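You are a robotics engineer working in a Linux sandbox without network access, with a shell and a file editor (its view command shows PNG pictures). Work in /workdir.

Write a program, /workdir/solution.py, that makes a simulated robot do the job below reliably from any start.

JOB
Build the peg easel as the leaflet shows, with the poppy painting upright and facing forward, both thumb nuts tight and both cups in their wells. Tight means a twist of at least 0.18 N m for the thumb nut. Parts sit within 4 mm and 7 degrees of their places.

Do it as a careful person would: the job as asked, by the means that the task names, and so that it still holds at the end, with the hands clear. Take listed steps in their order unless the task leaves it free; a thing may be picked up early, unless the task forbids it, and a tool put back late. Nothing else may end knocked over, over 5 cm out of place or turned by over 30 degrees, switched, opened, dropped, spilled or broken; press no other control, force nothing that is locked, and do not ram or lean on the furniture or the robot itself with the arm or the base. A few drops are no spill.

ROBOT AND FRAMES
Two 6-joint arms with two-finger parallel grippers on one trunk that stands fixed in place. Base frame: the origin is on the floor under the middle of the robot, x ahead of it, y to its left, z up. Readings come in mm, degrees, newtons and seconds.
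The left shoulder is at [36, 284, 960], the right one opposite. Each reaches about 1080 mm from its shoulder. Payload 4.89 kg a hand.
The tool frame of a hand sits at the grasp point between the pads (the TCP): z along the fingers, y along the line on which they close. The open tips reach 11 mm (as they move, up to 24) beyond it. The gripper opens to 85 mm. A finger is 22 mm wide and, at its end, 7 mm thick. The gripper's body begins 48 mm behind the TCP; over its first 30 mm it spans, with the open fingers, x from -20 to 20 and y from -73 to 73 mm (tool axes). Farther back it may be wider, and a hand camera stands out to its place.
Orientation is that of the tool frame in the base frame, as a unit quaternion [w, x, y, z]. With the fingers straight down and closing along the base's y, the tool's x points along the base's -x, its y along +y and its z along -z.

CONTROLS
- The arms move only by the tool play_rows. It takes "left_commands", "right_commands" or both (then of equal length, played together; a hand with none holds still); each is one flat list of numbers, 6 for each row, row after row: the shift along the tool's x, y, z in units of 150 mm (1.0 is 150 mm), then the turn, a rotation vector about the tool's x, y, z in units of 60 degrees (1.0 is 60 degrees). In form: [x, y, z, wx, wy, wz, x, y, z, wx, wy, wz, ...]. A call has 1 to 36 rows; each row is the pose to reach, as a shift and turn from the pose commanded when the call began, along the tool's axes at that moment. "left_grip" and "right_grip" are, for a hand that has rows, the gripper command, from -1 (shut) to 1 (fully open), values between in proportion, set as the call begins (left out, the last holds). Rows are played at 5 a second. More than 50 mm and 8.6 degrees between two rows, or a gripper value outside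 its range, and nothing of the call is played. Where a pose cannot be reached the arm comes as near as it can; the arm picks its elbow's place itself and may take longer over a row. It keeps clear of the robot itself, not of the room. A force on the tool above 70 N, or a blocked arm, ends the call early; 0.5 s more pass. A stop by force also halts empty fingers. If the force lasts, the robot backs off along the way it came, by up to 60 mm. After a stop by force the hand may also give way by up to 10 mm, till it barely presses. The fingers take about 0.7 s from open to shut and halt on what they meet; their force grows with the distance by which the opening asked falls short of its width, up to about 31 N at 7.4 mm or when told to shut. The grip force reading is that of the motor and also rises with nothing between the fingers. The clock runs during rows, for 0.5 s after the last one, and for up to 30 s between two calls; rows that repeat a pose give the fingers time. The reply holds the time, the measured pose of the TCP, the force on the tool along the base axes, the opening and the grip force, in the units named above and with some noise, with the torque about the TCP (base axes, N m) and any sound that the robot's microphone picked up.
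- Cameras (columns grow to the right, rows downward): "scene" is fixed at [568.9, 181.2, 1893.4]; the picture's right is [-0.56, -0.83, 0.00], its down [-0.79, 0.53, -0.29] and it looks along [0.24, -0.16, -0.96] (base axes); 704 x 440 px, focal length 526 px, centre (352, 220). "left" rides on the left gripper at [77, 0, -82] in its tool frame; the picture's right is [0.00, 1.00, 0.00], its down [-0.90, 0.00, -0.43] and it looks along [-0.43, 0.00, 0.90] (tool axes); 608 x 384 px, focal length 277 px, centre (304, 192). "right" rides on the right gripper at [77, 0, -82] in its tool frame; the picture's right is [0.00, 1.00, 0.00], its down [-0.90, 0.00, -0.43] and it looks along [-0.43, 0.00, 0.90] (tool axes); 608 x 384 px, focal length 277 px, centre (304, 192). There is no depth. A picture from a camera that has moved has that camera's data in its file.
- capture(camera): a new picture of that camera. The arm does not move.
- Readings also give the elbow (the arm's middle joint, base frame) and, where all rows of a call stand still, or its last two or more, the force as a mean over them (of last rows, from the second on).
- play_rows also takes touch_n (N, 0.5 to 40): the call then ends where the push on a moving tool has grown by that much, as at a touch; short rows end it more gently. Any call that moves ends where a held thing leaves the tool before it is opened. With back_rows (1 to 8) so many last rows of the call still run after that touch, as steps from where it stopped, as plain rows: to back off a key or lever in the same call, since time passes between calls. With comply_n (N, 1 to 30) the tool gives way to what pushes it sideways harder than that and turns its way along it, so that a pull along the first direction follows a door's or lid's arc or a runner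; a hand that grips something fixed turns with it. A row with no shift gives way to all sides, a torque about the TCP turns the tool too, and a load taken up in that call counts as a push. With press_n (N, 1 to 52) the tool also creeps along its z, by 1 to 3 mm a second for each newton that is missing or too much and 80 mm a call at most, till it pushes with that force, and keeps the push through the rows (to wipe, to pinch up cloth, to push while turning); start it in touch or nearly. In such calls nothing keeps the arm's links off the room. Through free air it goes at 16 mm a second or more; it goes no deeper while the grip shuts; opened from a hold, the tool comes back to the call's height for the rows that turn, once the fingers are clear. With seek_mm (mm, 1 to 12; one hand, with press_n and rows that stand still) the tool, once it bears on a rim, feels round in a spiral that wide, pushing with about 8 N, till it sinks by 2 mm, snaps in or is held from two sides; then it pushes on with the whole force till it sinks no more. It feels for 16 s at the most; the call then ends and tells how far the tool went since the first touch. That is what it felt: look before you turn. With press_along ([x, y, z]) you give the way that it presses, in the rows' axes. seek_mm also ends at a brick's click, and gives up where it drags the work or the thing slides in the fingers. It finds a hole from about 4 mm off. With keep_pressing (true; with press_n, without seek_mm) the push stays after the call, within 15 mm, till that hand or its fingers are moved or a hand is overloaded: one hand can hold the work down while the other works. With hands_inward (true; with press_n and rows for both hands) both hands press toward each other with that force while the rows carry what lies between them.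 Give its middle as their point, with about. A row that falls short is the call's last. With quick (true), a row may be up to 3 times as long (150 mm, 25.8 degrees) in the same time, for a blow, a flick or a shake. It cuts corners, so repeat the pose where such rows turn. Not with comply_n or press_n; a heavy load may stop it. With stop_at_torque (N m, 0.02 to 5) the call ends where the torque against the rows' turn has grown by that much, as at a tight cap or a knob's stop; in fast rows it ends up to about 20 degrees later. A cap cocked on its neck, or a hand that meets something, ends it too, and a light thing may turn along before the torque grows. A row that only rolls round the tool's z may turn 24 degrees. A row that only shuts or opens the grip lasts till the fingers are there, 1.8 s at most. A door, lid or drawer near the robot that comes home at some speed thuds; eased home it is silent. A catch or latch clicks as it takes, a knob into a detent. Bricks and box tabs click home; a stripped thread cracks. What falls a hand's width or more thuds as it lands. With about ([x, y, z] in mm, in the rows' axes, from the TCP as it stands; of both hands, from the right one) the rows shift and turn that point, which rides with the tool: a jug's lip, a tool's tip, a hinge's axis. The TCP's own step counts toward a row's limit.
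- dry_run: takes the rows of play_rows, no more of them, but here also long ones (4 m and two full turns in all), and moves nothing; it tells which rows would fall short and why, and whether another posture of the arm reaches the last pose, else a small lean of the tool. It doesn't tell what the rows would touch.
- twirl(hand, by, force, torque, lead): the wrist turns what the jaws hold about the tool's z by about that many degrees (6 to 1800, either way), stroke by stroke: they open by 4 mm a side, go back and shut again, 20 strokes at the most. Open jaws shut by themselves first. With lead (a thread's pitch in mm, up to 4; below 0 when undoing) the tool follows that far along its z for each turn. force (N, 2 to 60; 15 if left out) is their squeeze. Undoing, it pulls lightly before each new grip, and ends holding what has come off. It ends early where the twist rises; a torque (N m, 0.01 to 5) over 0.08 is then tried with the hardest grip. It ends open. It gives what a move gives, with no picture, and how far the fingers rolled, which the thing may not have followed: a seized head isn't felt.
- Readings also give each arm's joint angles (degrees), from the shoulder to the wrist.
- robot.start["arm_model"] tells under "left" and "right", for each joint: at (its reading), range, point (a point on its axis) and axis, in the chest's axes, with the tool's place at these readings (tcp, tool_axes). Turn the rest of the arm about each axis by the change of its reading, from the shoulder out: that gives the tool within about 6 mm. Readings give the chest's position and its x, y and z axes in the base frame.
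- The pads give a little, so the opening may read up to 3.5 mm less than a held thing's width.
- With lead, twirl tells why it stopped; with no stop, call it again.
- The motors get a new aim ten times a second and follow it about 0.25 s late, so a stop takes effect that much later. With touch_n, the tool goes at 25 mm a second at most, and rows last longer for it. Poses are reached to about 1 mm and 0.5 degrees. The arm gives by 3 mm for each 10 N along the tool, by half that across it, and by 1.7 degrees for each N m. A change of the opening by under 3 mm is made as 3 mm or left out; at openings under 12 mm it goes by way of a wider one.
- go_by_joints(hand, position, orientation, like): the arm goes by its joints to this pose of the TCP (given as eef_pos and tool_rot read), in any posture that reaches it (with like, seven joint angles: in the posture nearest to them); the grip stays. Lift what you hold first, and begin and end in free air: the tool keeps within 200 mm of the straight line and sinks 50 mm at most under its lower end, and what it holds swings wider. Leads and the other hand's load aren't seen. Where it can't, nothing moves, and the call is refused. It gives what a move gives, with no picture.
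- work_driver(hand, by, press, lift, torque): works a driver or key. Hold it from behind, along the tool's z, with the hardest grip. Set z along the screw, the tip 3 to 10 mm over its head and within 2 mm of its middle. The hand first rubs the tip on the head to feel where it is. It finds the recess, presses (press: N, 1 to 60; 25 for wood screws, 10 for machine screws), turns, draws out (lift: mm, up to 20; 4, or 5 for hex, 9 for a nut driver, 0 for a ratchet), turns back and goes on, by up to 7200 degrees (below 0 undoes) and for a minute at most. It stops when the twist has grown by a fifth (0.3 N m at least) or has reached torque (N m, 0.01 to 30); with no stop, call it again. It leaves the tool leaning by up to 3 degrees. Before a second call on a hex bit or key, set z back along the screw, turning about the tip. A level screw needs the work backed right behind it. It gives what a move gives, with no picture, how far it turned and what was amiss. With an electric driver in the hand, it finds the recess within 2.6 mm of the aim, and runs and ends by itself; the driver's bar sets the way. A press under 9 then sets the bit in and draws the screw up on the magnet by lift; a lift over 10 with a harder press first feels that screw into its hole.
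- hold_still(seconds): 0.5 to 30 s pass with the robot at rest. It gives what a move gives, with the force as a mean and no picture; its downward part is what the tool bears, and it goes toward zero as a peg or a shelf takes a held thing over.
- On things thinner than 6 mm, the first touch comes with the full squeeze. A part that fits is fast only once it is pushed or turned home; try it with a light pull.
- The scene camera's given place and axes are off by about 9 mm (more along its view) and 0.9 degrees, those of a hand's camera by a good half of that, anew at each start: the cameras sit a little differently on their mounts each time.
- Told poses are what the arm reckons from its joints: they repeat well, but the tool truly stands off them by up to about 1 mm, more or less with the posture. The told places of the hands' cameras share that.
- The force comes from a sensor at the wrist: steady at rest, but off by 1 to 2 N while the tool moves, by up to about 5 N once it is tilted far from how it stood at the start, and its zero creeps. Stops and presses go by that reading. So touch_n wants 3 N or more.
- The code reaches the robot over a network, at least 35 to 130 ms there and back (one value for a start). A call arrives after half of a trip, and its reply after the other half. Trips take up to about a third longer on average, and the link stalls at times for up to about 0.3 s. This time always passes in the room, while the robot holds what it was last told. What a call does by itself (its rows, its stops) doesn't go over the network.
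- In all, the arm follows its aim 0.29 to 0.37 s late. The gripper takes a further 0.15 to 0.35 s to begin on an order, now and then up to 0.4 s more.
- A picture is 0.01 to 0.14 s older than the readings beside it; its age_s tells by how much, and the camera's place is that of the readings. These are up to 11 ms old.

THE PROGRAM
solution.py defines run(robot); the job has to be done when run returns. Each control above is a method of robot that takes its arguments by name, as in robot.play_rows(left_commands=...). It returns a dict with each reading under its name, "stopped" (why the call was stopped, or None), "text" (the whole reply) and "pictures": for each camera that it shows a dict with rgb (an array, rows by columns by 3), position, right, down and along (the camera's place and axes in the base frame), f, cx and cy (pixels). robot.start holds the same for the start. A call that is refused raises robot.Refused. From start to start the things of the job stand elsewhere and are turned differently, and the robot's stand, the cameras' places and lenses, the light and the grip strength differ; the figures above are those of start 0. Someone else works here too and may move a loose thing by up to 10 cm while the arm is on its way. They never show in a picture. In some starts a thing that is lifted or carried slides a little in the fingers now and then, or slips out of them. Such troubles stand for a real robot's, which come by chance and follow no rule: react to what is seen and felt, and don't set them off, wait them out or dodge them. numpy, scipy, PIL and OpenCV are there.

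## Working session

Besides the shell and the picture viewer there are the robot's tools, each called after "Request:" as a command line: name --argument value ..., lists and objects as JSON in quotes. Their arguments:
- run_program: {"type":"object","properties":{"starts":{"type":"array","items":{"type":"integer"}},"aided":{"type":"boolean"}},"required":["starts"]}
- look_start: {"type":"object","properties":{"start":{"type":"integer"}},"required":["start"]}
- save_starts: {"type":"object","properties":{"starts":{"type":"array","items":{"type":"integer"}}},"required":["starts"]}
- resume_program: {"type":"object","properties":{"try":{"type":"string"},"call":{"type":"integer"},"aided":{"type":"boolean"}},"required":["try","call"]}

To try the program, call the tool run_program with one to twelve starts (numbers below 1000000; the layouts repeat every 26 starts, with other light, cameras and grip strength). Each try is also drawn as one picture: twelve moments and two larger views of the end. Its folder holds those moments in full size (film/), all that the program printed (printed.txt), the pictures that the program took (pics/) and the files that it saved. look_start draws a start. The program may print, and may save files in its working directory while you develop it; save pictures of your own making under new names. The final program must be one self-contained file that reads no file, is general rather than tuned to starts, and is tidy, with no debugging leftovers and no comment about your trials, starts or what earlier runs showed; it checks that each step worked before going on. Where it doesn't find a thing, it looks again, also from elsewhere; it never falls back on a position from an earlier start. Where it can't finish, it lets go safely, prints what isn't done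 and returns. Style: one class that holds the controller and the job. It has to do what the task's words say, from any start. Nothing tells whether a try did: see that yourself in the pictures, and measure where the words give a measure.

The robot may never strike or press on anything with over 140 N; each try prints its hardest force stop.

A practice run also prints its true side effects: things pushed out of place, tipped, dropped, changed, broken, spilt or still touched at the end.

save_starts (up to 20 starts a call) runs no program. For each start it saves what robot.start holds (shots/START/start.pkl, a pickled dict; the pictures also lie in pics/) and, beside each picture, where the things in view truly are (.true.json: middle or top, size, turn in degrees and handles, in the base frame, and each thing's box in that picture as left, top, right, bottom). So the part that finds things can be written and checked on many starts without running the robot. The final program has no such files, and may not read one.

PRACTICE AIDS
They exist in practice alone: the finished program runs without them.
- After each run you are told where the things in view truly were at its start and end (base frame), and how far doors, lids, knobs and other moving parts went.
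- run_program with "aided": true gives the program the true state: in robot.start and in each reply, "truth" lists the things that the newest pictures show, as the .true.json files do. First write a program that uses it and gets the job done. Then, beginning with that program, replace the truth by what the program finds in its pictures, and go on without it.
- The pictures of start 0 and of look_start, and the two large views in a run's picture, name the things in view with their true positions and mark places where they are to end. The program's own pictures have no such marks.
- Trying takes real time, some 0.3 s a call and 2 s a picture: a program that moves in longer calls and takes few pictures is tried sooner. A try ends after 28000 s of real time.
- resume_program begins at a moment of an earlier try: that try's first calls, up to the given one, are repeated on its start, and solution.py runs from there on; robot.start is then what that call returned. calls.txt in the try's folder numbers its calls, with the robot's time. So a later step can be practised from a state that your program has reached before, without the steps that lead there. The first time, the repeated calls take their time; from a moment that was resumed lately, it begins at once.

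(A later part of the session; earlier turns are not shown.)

```bash
cd /workdir; grep -B4 "aside" runs/079_start2039/log.txt | cut -c1-220 | grep -v pegs; grep -B4 "aside -3.1" runs/079_start2046/log.txt | cut -c1-220| grep -v pegs
```

```text
[692]   fit base [ 0.01 -0.23 -1.01  0.2  -0.04 -0.08] part  like [0.85 0.83] tops [ 2.4 -0.7  0. ] [-0.2 -0.1 -0. ]
[692]   fit base [-0.24 -0.12 -0.27 -0.01 -0.01  0.  ] part [ 3.89  0.74 -0.92  0.07 -0.54  0.41] like [0.85 0.83 0.42 0.32] tops [ 2.2 -2.3 -0.4] [ 0.1 -0.1  0.1]
[692] EXAMINED painting like 0.47 height -3.9 miss [2.2 2.3] lean 3.5 HOME
[692]     TRUE poppy field painting [737.0, -5.0, 908.0] 87.0 12 on mast [  4.1 -16.4 149.2]
[692]   aside -1.9 True
--
[841]   fit base [-0.51 -0.66 -0.39  0.21  0.13 -0.21] part  like [0.9 0.6] tops [-0.4 -0.5 -0.1] [-0.2 -0.7 -0. ]
[841]   fit base [-0.41  0.03 -0.44  0.09  0.04 -0.1 ] part [ 4.1   0.51 -0.06  0.04 -0.28  0.16] like [0.9  0.61 0.77 0.42] tops [-1.1 -0.2 -0.1] [-0.6 -1.2 -0.1]
[841] EXAMINED painting like 0.65 height -0.1 miss [4.1 4.2] lean 0.3 not home
[841]     TRUE poppy field painting [737.0, -5.0, 908.0] 87.0 12 on mast [  4.1 -16.1 149.5]
[841]   aside 3.8 True
[841]     TRUE canvas ledge [745.0, -10.0, 838.0] 87.0 12 on mast [-0.3 -9.8 79.3]
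[841]     TRUE top canvas holder [717.0, -8.0, 973.0] 87.0 12 on mast [ -0.1 -10.1 217.2]
[841] NUDGE 3.8
[841] SETBACK in push_aside : no hand can reach the edge of the painting
--
[861]   fit base [ 0.3  -0.84 -0.23 -0.04 -0.18 -0.13] part  like [0.85 0.86] tops [ 0.4 -0.4  0.3] [-0.9 -0.9 -0. ]
[861]   fit base [-0.78 -0.22 -0.62  0.03  0.17 -0.08] part [ 3.79  1.24 -0.84  0.18 -0.16  0.11] like [0.85 0.86 0.43 0.38] tops [ 3.3 -0.6  0.3] [-0.7 -0.5 -0. ]
[861] EXAMINED painting like 0.53 height -3.7 miss [1.4 2.3] lean 3.1 HOME
[861]     TRUE poppy field painting [737.0, -5.0, 908.0] 87.0 12 on mast [  4.6 -15.9 149.2]
[861]   aside -3.2 True
[861]     TRUE canvas ledge [745.0, -10.0, 838.0] 87.0 12 on mast [ 0.  -9.6 79. ]
[861]     TRUE top canvas holder [717.0, -8.0, 973.0] 87.0 12 on mast [  0.4  -9.9 216.8]
[861] NUDGE -3.2
[861] SETBACK in push_aside : no hand can reach the edge of the painting
--
[884]   fit base [ 0.49 -1.24 -0.7  -0.12 -0.03 -0.25] part  like [0.91 0.96] tops [-0.6 -1.1 -0. ] [-1.7 -0.6 -0. ]
[884]   fit base [-0.24 -0.05 -0.11  0.07  0.07 -0.07] part [ 3.21  1.18 -0.75  0.26 -0.14  0.21] like [0.9  0.96 0.84 0.74] tops [-1.6 -0.5  0. ] [-2.2  0.2  0.1]
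[884] EXAMINED painting like 0.81 height -0.8 miss [3.3 3.5] lean 0.3 not home
[884]     TRUE poppy field painting [737.0, -5.0, 908.0] 87.0 12 on mast [  3.7 -16.  149.3]
[884]   aside 3.1 True
[884]     TRUE canvas ledge [745.0, -10.0, 838.0] 87.0 12 on mast [-0.8 -9.7 79.1]
[884]     TRUE top canvas holder [717.0, -8.0, 973.0] 87.0 12 on mast [ -0.5 -10.1 216.9]
[884] NUDGE 3.1
[884] SETBACK in push_aside : no hand can reach the edge of the painting
--
[905]   fit base [ 0.56 -1.48  0.05 -0.04  0.02 -0.18] part  like [0.9  0.97] tops [-0.3 -0.9 -0. ] [-1.8 -0.6 -0.1]
[905]   fit base [-0.26 -0.07 -0.16 -0.03  0.02 -0.02] part [ 3.13  1.26 -0.36  0.46  0.01  0.06] like [0.9  0.97 0.73 0.74] tops [-1.2 -0.7  0.1] [-2.  -0.4 -0.1]
[905] EXAMINED painting like 0.8 height -0.5 miss [3.5 3.5] lean 0.4 not home
[905]     TRUE poppy field painting [737.0, -5.0, 908.0] 87.0 12 on mast [  3.7 -15.9 149. ]
[905]   aside 3.2 True
[781]   fit base [-0.11  0.37  0.09  0.14  0.    0.03] part  like [0.96 0.87] tops [-0.1  0.5 -0. ] [ 0.   0.6 -0.2]
[781]   fit base [-0.06 -0.05 -0.14 -0.16  0.05  0.04] part [-3.48  2.13 -1.9  -0.34  0.3   0.05] like [0.96 0.86 0.73 0.45] tops [-0.2  0.8 -0. ] [-0.1  0.9 -0.1]
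[781] EXAMINED painting like 0.81 height -1.9 miss [4.1 4.1] lean 0.5 not home
[781]     TRUE poppy field painting [804.0, -115.0, 908.0] 76.0 12 on mast [ -6.5 -16.7 148.5]
[781]   aside -3.1 True
```

```bash
cd /workdir; ls; wc -l src/*.py; cat dev/build.sh; cat src/75_mount.py
```

```text
__pycache__
dev
pics
runs
shots
solution.py
src
start0
tmp
   450 src/10_head.py
   362 src/20_arm.py
   241 src/30_see.py
   263 src/40_find.py
   202 src/50_look.py
   180 src/60_plan.py
   191 src/70_hand.py
   317 src/75_mount.py
   119 src/77_nut.py
   198 src/80_job.py
  2523 total
#!/bin/bash
# build.sh [dev files...] : joins src pieces into solution.py
cd /workdir; cat src/*.py "$@" > solution.py; python3 -m py_compile solution.py && wc -l solution.py

    # ------------------------------------------------------------ mounting

    def fit_easel(self, pictures, part=None):
        """Fits the base, its uprights and a held or just mounted part to pictures; the first one sets the frame."""
        base = self.base
        base.pose = frame(np.r_[base.pose[:2, 3], self.table.height], UP, base.pose[:3, 1] * [1, 1, 0])
        unknowns = [self.freedom(base, [3, 3, 0.7, 0.2, 0.2, 1.5]), *self.drifts(pictures)]
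        for upright in self.all_of(UPRIGHT):
            if upright.seat is not None and upright is not part:
                upright.seat = upright.meant
                unknowns.append(self.freedom(upright, [0.1, 0.1, 0.4, 0.3, 0.4, 0.3],
                                             upright.seat @ shift(z=SOCKET_DEPTH / 2)))
        if part:
            is_held = part.seat is None
            unknowns.append(self.grip_freedom(part, pictures) if is_held else self.freedom(part, [1, 1, 3, 1, 1, 1]))
        self.fit(pictures, unknowns, (5, 3, 2, 1.5, 1.2))

    def find_easel(self, pictures):
        """Fits the easel to pictures, also where it has slid a little."""
        self.fit_easel(pictures)
        if self.agreement(pictures, self.base)[0] < 0.55:
            self.fit(pictures, [self.freedom(self.base, [8, 8, 0.1, 0.1, 0.1, 4])], (4, 3, 2), slack=14)
            self.fit_easel(pictures)

    def check_easel(self, pictures):
        share, points = self.agreement(pictures, self.base)
        if points > 40 and share < 0.55:
            raise Setback("the easel is not where it was")

    def observe(self, side, earlier=(), afresh=True):
        """Looks with both hands at the easel and at the part in the hand of side."""
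        self.check_hold(side)
        thing = self.held[side]
        pictures = [self.capture(side), self.capture(OTHER[side])]
        if self.in_sight(pictures[1], self.cloud(thing), thing).mean() < 0.05:
            pictures.pop()
        pictures += earlier
        if afresh:
            self.find_easel(pictures)
            self.fit_grip(side, pictures[:1] if thing.model is CUP else pictures)
        self.fit_easel(pictures, thing)
        self.check_easel(pictures)
        return pictures

    def watch(self, side, task, earlier=()):
        """Brings the free hand's camera to where it sees a held part meet its place; tells whether it could."""
        thing, other = self.held[side], OTHER[side]
        height = min(task.tight + 4, self.height_left(side, task))
        coming = [self.approach(task, task.twin, thing.grip, h) for h in (height, max(height - 25, 0))]
        points = np.vstack([carry(coming[0] @ thing.grip, ring(15, 8)[0] + mouth - depth * UP)
                            for mouth in task.mouths for depth in task.depths])
        eyes = [carry(self.aim[side], LENS[:3, 3])] + [picture.told[:3, 3] for picture in earlier]
        thing.pose = coming[0] @ thing.grip
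        pose = self.vantage(other, points, 160 + 30 * len(task.mouths), task.slants, eyes, coming=coming)
        thing.pose = self.aim[side] @ thing.grip
        if pose is not None:
            self.travel(other, pose, gap=85)
        return pose is not None

    def way(self, task):
        return self.base.pose[:3, :3] @ task.way

    def offsets(self, task, pose):
        """How far a part at pose is from its seat along its way, and how its mouths stand off that way."""
        off = carry(pose, task.mouths) - carry(self.base.pose @ self.seat_of(task, task.twin), task.mouths)
        heights = -off @ self.way(task)
        return heights.mean(), off + np.outer(heights, self.way(task))

    def height_left(self, side, task):
        return self.offsets(task, self.aim[side] @ self.held[side].grip)[0]

    def run_up(self, side, task, height):
        """The joints lag a little behind their aims, so a part always arrives the way that it is to go on."""
        poses = [self.approach(task, task.twin, self.held[side].grip, height + h) for h in (8, 8, 6, 4, 2, 0)]
        self.line(side, poses[0], step=10)
        self.play(side, poses)

    def align(self, side, task):
        """Lines a held part up just short of where it fits tightly, by what the cameras show of both."""
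        thing = self.held[side]
        self.watch(side, task)
        earlier = self.observe(side)[1:]
        for attempt in range(1, 6):
            self.run_up(side, task, task.tight + 4)
            if attempt == 1 and not self.watch(side, task, earlier):
                earlier = []
            self.observe(side, earlier, afresh=attempt == 1)
            misses = self.offsets(task, thing.pose)[1]
            miss = max(length(misses.mean(0)), 0.5 * length(misses).max())
            turned = apart(self.base.pose @ self.seat_of(task, task.twin), thing.pose)[1]
            if miss < task.play + 0.1 * attempt and turned < 0.7 + 0.1 * attempt:
                break

    def advance(self, side, task, height, force, step=3):
        """Moves a held part on along its way till it is height mm short of its seat or meets this force."""
        thing, free = self.held[side], self.force(side)
        aside = self.offsets(task, self.aim[side] @ thing.grip)[1].mean(0)
        goal = shift(*aside) @ self.approach(task, task.twin, thing.grip, height)
        if not self.line(side, goal, step=step, touch_n=force):
            self.ease(side, free)
        self.check_hold(side)

    def press(self, side, task, force, **options):
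        along, free = self.aim[side][:3, :3].T @ self.way(task), self.force(side)
        self.play(side, [self.aim[side]] * 4, press_n=force, press_along=along.tolist(), **options)
        self.ease(side, free)
        self.check_hold(side)

    def withdraw(self, side, task):
        """Draws a held part off the easel, the way it came."""
        height, misses = self.offsets(task, self.aim[side] @ self.held[side].grip)
        if height < task.entry + 12 and length(misses).max() < 30:
            self.line(side, shift(*self.way(task) * (height - task.entry - 14)) @ self.aim[side], step=6)

    def dab(self, side, task):
        """Tries a small part on its place with light touches, ever farther round its aim; tells whether it went in."""
        thing = self.held[side]
        bottom = self.stop_short(task, thing.grip, thing.width) - 3
        across = frame(np.zeros(3), self.way(task), [0, 1, 0])
        for k in range(20):
            aside = shift(*carry(across @ turn("z", 137.5 * k), [0.45 * np.sqrt(k), 0, 0]))
            self.play(side, [aside @ self.approach(task, task.twin, thing.grip, task.tight + h) for h in (8, 8, 5, 3)])
            self.line(side, aside @ self.approach(task, task.twin, thing.grip, bottom), step=1.5, touch_n=4)
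            self.check_hold(side)
            if self.height_left(side, task) < task.tight - 4:
                return True
        return False

    def enter(self, side, task, feel):
        """Gets a lined-up part past its mouth, pressing or feeling round if it catches; tells whether it is in."""
        if task.model is NUT or task.model is CUP:
            return self.dab(side, task)
        inside = task.tight - 3.5
        self.advance(side, task, inside - 3, 5, step=1.5)
        self.observe(side)
        if self.height_left(side, task) > inside and task.model is not PEG:
            self.press(side, task, 8, **({"seek_mm": 3} if feel else {}))
            self.observe(side)
        return self.height_left(side, task) < inside

    def slide_home(self, side, task):
        """Moves a part that is past its mouth on to its seat."""
        thing = self.held[side]
        short = self.stop_short(task, thing.grip, thing.width)
        for attempt in range(4 * (self.height_left(side, task) > short + 1.5)):
            if task.model is PEG:
                self.advance(side, task, short or -1, 4)
                self.observe(side)
            else:
                self.advance(side, task, short - 3, 6 + 5 * attempt)
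            if self.height_left(side, task) < short + 2:
                return
            if task.model is not PEG:
                self.press(side, task, 9 + 4 * attempt, comply_n=2)
                self.observe(side)
                if self.height_left(side, task) < short + 2:
                    return

    def book(self, task, thing, height):
        """Books a part as mounted, height mm short of its seat."""
        thing.meant, thing.seat = task.seat @ task.twin, self.seat_of(task, task.twin, height)
        task.part = thing

    def bring(self, task):
        """Fetches a part, unless a hand holds it already, and carries it to its place; gives the hand."""
        side = next((s for s in SIDES if self.held[s]), None) or self.fetch(task)
        thing = self.held[side]
        for brush in (0, 1.5):
            cost, twin = self.seat_option(side, thing, task, thing.grip, thing.width, brush)
            if cost < np.inf:
                break
        else:
            raise Setback(f"the {thing.model.name} sits badly in the fingers")
        task.twin = twin
        self.travel(side, self.approach(task, twin, thing.grip, task.entry + 20))
        self.measure_grip(side)
        return side

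    def take_hold_again(self, task, pictures):
        """Grasps a part that sits on the easel but is not home; gives the hand."""
        thing, plans = task.part, []
        for side, grasp in product(SIDES, thing.model.grasps):
            grip = inverse(grasp.pose)
            cost, twin = self.seat_option(side, thing, task, grip, grasp.width)
            if cost < np.inf:
                plans.append(Record(cost=cost + grasp.cost + self.stop_short(task, grip, grasp.width), side=side,
                                    twin=twin, grasp=grasp, opening=grasp.width + 10,
                                    pose=self.where(thing) @ inverse(task.twin) @ twin))
        if not plans:
            raise Setback(f"no grasp can reach the {thing.model.name} on the easel")
        plan = min(plans, key=lambda option: option.cost)
        thing.seat, task.twin = thing.seat @ inverse(task.twin) @ plan.twin, plan.twin
        thing.meant = task.seat @ plan.twin
        self.grasp(thing, plan, pictures)
        task.part = None
        self.watch(plan.side, task)
        self.observe(plan.side)
        return plan.side

    def push_home(self, task):
        """Taps a peg that sits in its hole the rest of the way with the shut fingers; one long push would wedge it."""
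        thing = task.part
        height = self.offsets(task, self.where(thing))[0]
        pushes = [pinch([0, 0, PEG_HEAD], tilt, 0)[0] for tilt in (0, 15)] + pinch([-6, 0, PEG_HEAD + 11], 90, 0)
        grips = [inverse(push.pose) for push in pushes]
        plans = [(*self.seat_option(side, thing, task, grip, 0), side, grip) for side in SIDES for grip in grips]
        cost, twin, side, grip = min(plans, key=lambda plan: plan[0] - 4 * plan[3][2, 2] ** 2)
        if cost == np.inf:
            raise Setback("no hand can reach the peg on the easel")
        before = self.approach(task, twin, grip, task.entry + 15)
        self.travel(side, before, gap=0)
        if not self.line(side, self.approach(task, twin, grip, height + 3), step=5, touch_n=4):
            self.play(side, [self.approach(task, twin, grip, h + back)
                             for h in np.arange(height - 2, -3.5, -2) for back in (0, 0, 0, 4, 4, 4)])
        self.line(side, before, step=12)
        thing.seat = self.seat_of(task, task.twin)

    def push_aside(self, task, aside):
        """Pushes the painting, which stands aside mm off the middle of the ledge, back by its edge."""
        end, seat, plans = np.sign(aside), self.base.pose @ task.seat, []
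        for side, tilt in product(SIDES, (90, 78, 66)):
            for push in pinch([end * (89.5 + 11 * np.cos(np.radians(tilt))), 0, 32], end * tilt, 0):
                path = [seat @ shift(off) @ push.pose for off in (aside + 45 * end, aside + 6 * end, 0)]
                plans.append((self.strain(side, path, 0, [task.part]) - tilt / 12, side, path))
        cost, side, path = min(plans, key=lambda plan: plan[0])
        if cost == np.inf:
            raise Setback("no hand can reach the edge of the painting")
        self.travel(side, path[0], gap=0)
        if not self.line(side, path[1], step=8, touch_n=4):
            self.line(side, path[2], step=1, touch_n=4)
        self.line(side, path[0], step=12)
        task.part.seat = task.seat

    def fit_seat(self, task, pictures):
        """Fits how a part sits on the easel, trying all places at which it may have stuck; tells its likeness."""
        thing = task.part
        self.find_easel(pictures)
        self.fit_easel(pictures, thing)
        starts = [self.seat_of(task, task.twin, height) for height in (0, 4, 8, 13, task.tight, task.entry)]
        starts += [starts[0] @ shift(aside) for aside in range(-66, 67, 12) if thing.model is PAINTING]
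        if thing.model is PEG:
            spread, tries = [0.5, 0.5, 3, 1, 1, 1], []
        else:
            spread, tries = [2, 2, 3, 2, 2, 2], [(self.likeness(pictures, thing), 0, thing.seat)]
        for thing.seat in starts:
            self.fit(pictures, [self.freedom(thing, spread)], (4, 3, 2, 1.5), slack=5)
            tries.append((self.likeness(pictures, thing), len(tries), thing.seat))
        likeness, _, thing.seat = max(tries)
        if thing.model.round:
            thing.seat = frame(thing.seat[:3, 3], thing.seat[:3, 2], thing.meant[:3, 1])
        return likeness

    def examine(self, task):
        """Looks at a part on the easel and fits how it sits; gives the pictures, or None if it is gone."""
        thing, pictures = task.part, []
        pose, start = self.where(thing), thing.seat
        points = carry(pose, thing.model.cloud[::2])
        points = points[self.room_for_eyes(points, thing)]
        slants = LEVEL if task.model is PEG and self.yaw > 0 else (35, 55, 70)
        for side in sorted(SIDES, key=lambda s: -SIDES[s] * (pose[1, 3] - self.base.pose[1, 3] + 1)):
            pictures += self.look_at(side, points, 180 + 0.7 * thing.model.radius, 2, slants, thing)
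            if pictures and self.fit_seat(task, pictures) > 0.85 * thing.model.enough:
                if self.agreement(pictures, self.base)[0] > 0.55:
                    return pictures
            thing.seat = start
        self.check_easel(pictures)
        return None

    def room_for_eyes(self, points, thing):
        """Which points of a mounted part lie outside the other parts."""
        return np.min([distances(points, self.where(t) @ place, half, is_rod) for t in self.family(self.base)
                       if t is not thing for place, half, is_rod in t.model.solids], axis=0) > 0.5

    def is_home(self, task):
        thing = task.part
        height, misses = self.offsets(task, self.where(thing))
        in_line = length(misses).max() < (4 if task.hosts else 2.6) and angle(thing.seat[:3, 2], thing.meant[:3, 2]) < 6
        return -4 < height < 2.4 and in_line and (task.fast or task.model is not NUT)

    def install(self, task):
        """Mounts one part and makes sure that it sits."""
        for _ in range(6):
            if task.part:
                pictures = self.examine(task)
                task.unseen = 0 if pictures else task.unseen + 1
                if task.unseen == 2:
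                    self.lose(task.part)
                    task.part, task.unseen = None, 0
                if not pictures:
                    raise Setback(f"the {task.model.name} is not seen on the easel")
                if self.is_home(task):
                    return
                if task.model is PEG:
                    self.push_home(task)
                    continue
                if task.model is NUT and self.offsets(task, self.where(task.part))[0] < THREAD_LENGTH + 3:
                    self.tighten(task, pictures)
                    continue
                side = self.take_hold_again(task, pictures)
            else:
                side = self.bring(task)
            thing = self.held[side]
            for attempt in range(4):
                height, misses = self.offsets(task, thing.pose)
                if height < task.tight - 3.5 and length(misses).max() < 2.6:
                    break
                if attempt == 3:
                    raise Setback(f"the {thing.model.name} does not go in")
                self.withdraw(side, task)
                self.align(side, task)
                if self.enter(side, task, feel=attempt > 0):
                    break
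            self.slide_home(side, task)
            self.book(task, thing, max(self.height_left(side, task), 0))
            self.draw_back(side, thing.width + 10)
        raise Setback(f"the {task.model.name} does not go home")
```

```bash
cd /workdir; cat src/80_job.py; cat tmp/nud.py; cat dev/off.py; cat dev/lib.py
```

```text
    # ------------------------------------------------------------ the job

    def task(self, model, seat, entry, tight=None, play=0.4, mouths=((0, 0, 0),), hosts=(), way=-MAST[:3, 2],
             slants=STEEP):
        """A part's seat on the base and how it gets there.

        The part goes along way; entry and tight tell how far before the seat it first meets the easel and where its
        mouths (points of the part) have to be right within play. hosts are the sides of the uprights that take it.
        """
        return Record(model=model, seat=seat, entry=entry, tight=tight or entry, play=play, hosts=hosts, way=way,
                      mouths=np.array(mouths, float), slants=slants, depths=(2, 16) if slants is LEVEL else (2,),
                      yaw=-90 if model is UPRIGHT or model is PEG else 90, twin=EYE,
                      part=None, unseen=0, checks=0, crept=False, fast=False, done=False)

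    def leaflet(self):
        """The tasks in the order of the leaflet."""
        feet, both = MAST @ shift(z=-SOCKET_DEPTH), (-1, 1)

        def pair(y, z):
            return [(-60, y, z), (60, y, z)]

        return ([self.task(UPRIGHT, feet @ shift(-60 * sign), SOCKET_DEPTH) for sign in both]
                + [self.task(PEG, feet @ shift(-60 * sign, -8, 56) @ turn("x", 90), 26, mouths=[(0, 0, -26)],
                             hosts=[-sign], way=MAST[:3, 1]) for sign in both]
                + [self.task(LEDGE, feet @ shift(0, -11, 63.5), 206.5, 176.5, 0.5, pair(11, 0), both, slants=LEVEL),
                   self.task(PAINTING, feet @ shift(0, -17, 83.5), 15, 10, 0.7, pair(0, 0)),
                   self.task(HOLDER, feet @ shift(0, -11, 204.5), 65.5, 26.5, 0.6, pair(11, 9), both, slants=LEVEL),
                   self.task(RAIL, feet @ shift(z=240), 30, 30, 0.6, pair(0, 0), both, slants=LEVEL)]
                + [self.task(NUT, feet @ shift(60 * sign, 0, 256), 14, hosts=[sign], slants=LEVEL) for sign in both]
                + [self.task(CUP, shift(45 * sign, -78.5, 20), 10, way=-UP) for sign in both])

    def stand(self, task):
        """Where the base is worked on: between the boards, near the table's edge and away from the next long part.

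        With its front away from the robot, it is turned a little so that the nearer arm gets round to the wells.
        """
        x = np.clip(EASY_REACH, self.table.near + 118, self.table.near + 148)
        y = np.mean([board.pose[1, 3] for board in self.all_of(BOARD)])
        yaw = task.yaw + 1.5 * np.degrees(np.arctan2(y, x)) * (task.yaw > 0)
        aside = 25 * np.sign(y - self.middle(self.all_of(UPRIGHT if task.yaw < 0 else LEDGE)[0])[1])
        places = []
        for ahead, left in product(np.arange(0, max(FULL_REACH - x, 1), 10), range(-40, 41, 4)):
            pose = shift(x + ahead, y + left, self.table.height) @ turn("z", yaw)
            room = self.room_among(self.base_at(pose), self.family(self.base), 10)
            places.append((2 * ahead + abs(left - aside) - 20 * room, len(places), pose))
        return min(places)[2]

    def let_go(self, task, keep):
        """Frees the hands, unless keep lets one hold on to its part."""
        for side in SIDES:
            thing, self.aim[side] = self.held[side], self.tool(side)
            if not thing:
                continue
            if thing is self.base:
                flat = frame(np.r_[thing.pose[:2, 3], self.table.height], UP, thing.pose[:3, 1] * [1, 1, 0])
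                if self.still_holds(side):
                    self.set_down(side, flat)
                else:
                    self.draw_back(side, thing.width + 12)
                thing.pose = flat
            elif self.still_holds(side):
                self.withdraw(side, task)
                if not keep:
                    self.put_away(side)
            else:
                height, misses = self.offsets(task, thing.pose)
                above, aside = (130, 70) if thing.model is PAINTING else (30, 8)
                if height < task.entry + above and length(misses).max() < aside:
                    self.book(task, thing, 0.0)
                else:
                    self.lose(thing)
                self.draw_back(side, thing.width + 12)

    def recover(self, task, keep):
        """After a setback: frees the hands and looks where things are."""
        self.let_go(task, keep)
        for side in SIDES:
            if not self.held[side]:
                self.park(side)
        self.inspect(self.base, self.free_hand(self.base))
        while self.lost:
            self.find_again(self.lost[-1])
            self.lost.pop()

    def review(self):
        """Looks the easel over, and takes up again the tasks whose parts are no longer in place."""
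        tasks = [task for task in self.tasks if task.done and task.model is not PEG]
        if not tasks:
            return
        points = self.cloud(self.base)[::6]
        pictures = [picture for side in SIDES for picture in self.look_at(side, points, 340, 1, (35, 50))]
        self.find_easel(pictures)
        for task in tasks:
            thing = task.part
            shown = max((self.in_sight(picture, self.cloud(thing), thing).mean() for picture in pictures), default=0)
            if shown > 0.5 and self.likeness(pictures, thing) < 0.6 * thing.model.enough:
                task.done = bool(self.examine(task)) and self.is_home(task)

    def doubt_parts(self):
        for task in self.tasks:
            task.checks = 4 * (task.done and (task.model is PEG or task.model is PAINTING))

    def secure_peg(self, task, pictures):
        covered = self.all_of(LEDGE)[0].seat is not None
        height = self.offsets(task, self.where(task.part))[0]
        task.crept = not pictures or height > 3.5
        if not pictures or not task.checks or not 1.5 < height < (6 if covered else task.entry):
            task.checks, task.done = 0, covered or not task.crept
        elif covered:
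            self.pull_home(task, pictures, height)
        else:
            self.push_home(task)

    def secure_painting(self, task, pictures):
        aside = carry(inverse(task.seat) @ task.part.seat, PAINTING.middle)[0]
        task.crept = not pictures or abs(aside) > 3.5
        if pictures and task.checks and abs(aside) > 2:
            self.push_aside(task, aside)
        else:
            task.checks = 0

    def secure_parts(self):
        """Sets pegs and painting right again where carrying the base or turning a nut has shifted them."""
        for task in self.tasks:
            secure = self.secure_peg if task.model is PEG else self.secure_painting
            while task.checks:
                task.checks -= 1
                secure(task, self.examine(task))

    def do(self, task):
        """Sets the base right for a task and mounts its part, unless an earlier task turns out to need doing again."""
        if task.yaw != self.yaw or apart(self.base.pose, self.site)[0] > 35:
            self.set_base(task)
        self.secure_parts()
        if self.next_task() is task:
            self.install(task)
            task.done, task.crept = True, False
            if task.model is NUT:
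                self.doubt_parts()

    def set_base(self, task):
        """Brings the base to its stand, laying aside what is in its way."""
        self.let_go(task, keep=False)
        self.yaw = None
        self.doubt_parts()
        for _ in range(4):
            self.site = self.stand(task)
            if self.move_base(self.site):
                self.site, self.yaw = self.base.pose, task.yaw
                return self.review()
            self.make_room()
        raise Setback("the base cannot be carried to its place")

    def next_task(self):
        """The first task that is open, unless other kinds of parts have been built over its place."""
        tasks = list(dropwhile(lambda task: task.done, self.tasks))
        return tasks[0] if tasks and all(t.model is tasks[0].model for t in tasks if t.done) else None

    def persist(self, step, task):
        """Does a step, and does it again after each setback."""
        self.berth = 0
        for attempt in range(8):
            try:
                self.doubt = min(max(attempt - 1, 0), 3)
                if attempt:
                    self.recover(task, keep=attempt % 2)
                return step(task)
            except TROUBLES as trouble:
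                print(f"Setback: {trouble}.")
        raise Setback("too many setbacks")

    def build(self):
        self.take_stock()
        for _ in range(2 * len(self.tasks)):
            task = self.next_task()
            if task is None:
                break
            self.persist(self.do, task)
            if all(task.done for task in self.tasks):
                self.persist(lambda _: self.review(), task)

    def clear_hands(self):
        self.park_other("left")
        self.park_other("right")

    def run(self):
        for step in (self.build, lambda: self.let_go(self.next_task(), keep=False), self.clear_hands):
            try:
                step()
            except TROUBLES as trouble:
                print(f"Cannot go on: {trouble}.")
        undone = [task.model.name for task in self.tasks if task.crept or not task.done]
        print("Not done: " + ", ".join(undone) if undone else "The easel is built.")


def run(robot):
    EaselBuilder(robot).run()
exec(open('/workdir/dev/lib.py').read())
for d in sorted(glob.glob('/workdir/runs/079_*'))[:3]:
    b,_=load(sorted(glob.glob(d+'/c*_install.pkl'))[-1]); task=b.tasks[5]; seat=b.base.pose@task.seat
    for end in (1,-1):
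        aside=5*end; side='left' if end>0 else 'right'
        for tilt in (90,78,66,50):
            for push in pinch([end*(89.5+11*np.cos(np.radians(tilt))),0,32],end*tilt,0):
                path=[seat@shift(off)@push.pose for off in (aside+45*end,aside+6*end,0)]
                print(d[-4:],side,tilt,b.strain(side,path,0,[task.part]),why(b,side,path,0,[task.part]))

# ======== practice: mounts the painting off centre on purpose
_install = EaselBuilder.install
def install(self, task):
    if task.model is not PAINTING: return _install(self, task)
    rng = np.random.default_rng(int(abs(np.sum(self.robot.start['pictures']['scene']['position']) * 1000)))
    seat, dx = task.seat, rng.choice([-1, 1]) * rng.uniform(3, 7); log('OFFSET', round(dx, 1))
    task.seat = seat @ shift(dx)
    try: _install(self, task)
    finally:
        task.seat = seat
        if task.part: task.part.meant = seat
EaselBuilder.install = install
import pickle,sys,types,time,glob; sys.path.insert(0,'/workdir'); sys.path.insert(0,'/workdir/dev')
open('/workdir/tmp/all.py','w').write(''.join(open(f).read() for f in sorted(glob.glob('/workdir/src/*.py'))))
exec(compile(''.join(open(f).read() for f in sorted(glob.glob('/workdir/src/*.py'))),'/workdir/tmp/all.py','exec'),globals())
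from mont import mont,save
from truth import truth
np.set_printoptions(precision=2,suppress=True,linewidth=170)
def builder(s): return EaselBuilder(types.SimpleNamespace(start=pickle.load(open(f'/workdir/shots/{s%26}/start.pkl','rb'))))
def draw(b,p,things,scale=2):
    o=cv2.resize(p.rgb,None,fx=scale,fy=scale,interpolation=cv2.INTER_CUBIC)
    for t in things:
        m=b.match(p,t,2.5)
        if m:
            for u,n,f,w in zip(m.pixels,m.normals,m.offsets,m.weights):
                cv2.circle(o,tuple(np.int32((u-n*f+.5)*scale)),1,(0,0,255) if abs(f)<1 and w>.3 else (255,0,0),-1)
    return o
def yaw_of(T): return np.degrees(np.arctan2(T[1,0],T[0,0]))
NAMES={'base':'easel base','upright':'easel upright','ledge':'canvas ledge','holder':'top canvas holder','rail':'head rail','painting':'poppy field painting','peg':'easel peg','nut':'thumb nut','cup':'dipper cup'}
MODELS={m.name:m for m in (BASE,UPRIGHT,LEDGE,HOLDER,RAIL,PAINTING,PEG,NUT,CUP,BLOCK,BOARD,RACK)}
def err(s,t):
    c=carry(t.pose,t.model.middle); T=[q for q in truth(s%26) if q['name']==NAMES.get(t.model.name) or (t.model is BOARD and 'board' in q['name'])]
    if not T: return f'{c}'
    q=min(T,key=lambda q:length(c-q['centre']))
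    return f"{c-q['centre']} yaw {yaw_of(t.pose):.1f}/{q['yaw']} tilt {angle(t.pose[:3,2],UP):.0f}/{q['tilt']}"
def crop(b,p,t,size=200,dots=True,centre=None,radius=None):
    pose=b.pose_in(p,t); c=carry(pose,t.model.middle) if centre is None else centre
    u,d=project(p,b.lens(p),c); r=(radius or t.model.radius*1.35)*p.f/max(d,1); k=size/(2*r)
    if d<30 or not(0<u[0]<608 and 0<u[1]<384): return None
    M=np.array([[k,0,size/2-k*u[0]],[0,k,size/2-k*u[1]]]); o=cv2.warpAffine(p.rgb,M,(size,size),flags=cv2.INTER_CUBIC)
    m=b.match(p,t,2.5) if dots else None
    if m:
        for q,n,f,w in zip(m.pixels,m.normals,m.offsets,m.weights):
            cv2.circle(o,tuple(np.int32(np.round(M@np.r_[q-n*f,1]))),1,(0,0,255) if abs(f)<1 and w>.3 else (255,0,255),-1)
    return o
def world(s):
    b=builder(s); b.mount,T=pickle.load(open(f'/workdir/tmp/w{s}.pkl','rb')); b.things=[b.new_thing(MODELS[n],p) for n,p in T]; b.base=b.things[0]; return b
class Un(pickle.Unpickler):
    def persistent_load(self, n): return MODELS[n]
def load(path):
    import solution
    st,n,extra=Un(open(path,'rb')).load(); b=builder(0); vars(b).update(st); return b,extra
def why(b,side,poses,gap,without=()):
    j,sp=b.solve_joints(side,poses); best=(99,)
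    if sp.min()<3: return f'reach {sp.round()} {j[np.argmin(sp)].round()}'
    for k,pose in enumerate(poses):
        balls=b.body(side,pose,gap); balls[:,3]+=4*(balls[:,3]>12)
        h=(balls[:,2]-740-balls[:,3])*6; i=np.argmin(h)
        if h[i]<best[0]: best=(round(h[i],1),'table',k,carry(inverse(pose),balls[i,:3]).round(),balls[i,3])
        for t in b.things:
            if any(t is w for w in without): continue
            for place,half,r in t.model.solids:
                d=(distances(balls[:,:3],b.where(t)@place,half,r)-balls[:,3])*(6 if t.model is BOARD else 1); i=np.argmin(d)
                if d[i]<best[0]: best=(round(d[i],1),t.model.name,k,carry(inverse(pose),balls[i,:3]).round(),balls[i,3])
    return best
import json
def pics_of(b,run,upto,first=1):
    out=[]
    for f in sorted(glob.glob(f'/workdir/runs/{run}/pics/*.png')):
        n,side=f.split('/')[-1][:-4].split('_')
        if side=='scene' or not first<=int(n)<=upto: continue
        s=json.load(open(f[:-4]+'.json')); told=frame(s['position'],s['along'],s['down']); o=OTHER[side]
        out.append(Record(side=side,rgb=cv2.imread(f)[...,::-1].copy(),f=s['f'],gap=85,layers={},centre=np.array([s['cx'],s['cy']])-.5,told=told,error=EYE,tools={side:told@inverse(LENS),o:b.rest_pose(o)},other=b.body(o,b.rest_pose(o),85),n=int(n)))
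    return out
_load=load
def load(path):
    b,e=_load(path); vars(b).setdefault('berth',0); return b,e
_load2=load
def load(path):
    b,e=_load2(path); vars(b).setdefault('gains',{s:np.ones(3) for s in SIDES}); return b,e
_load3=load
def load(path):
    b,e=_load3(path)
    for t in b.things: vars(t).setdefault('tries',0); vars(t).setdefault('fell',False)
    return b,e
```

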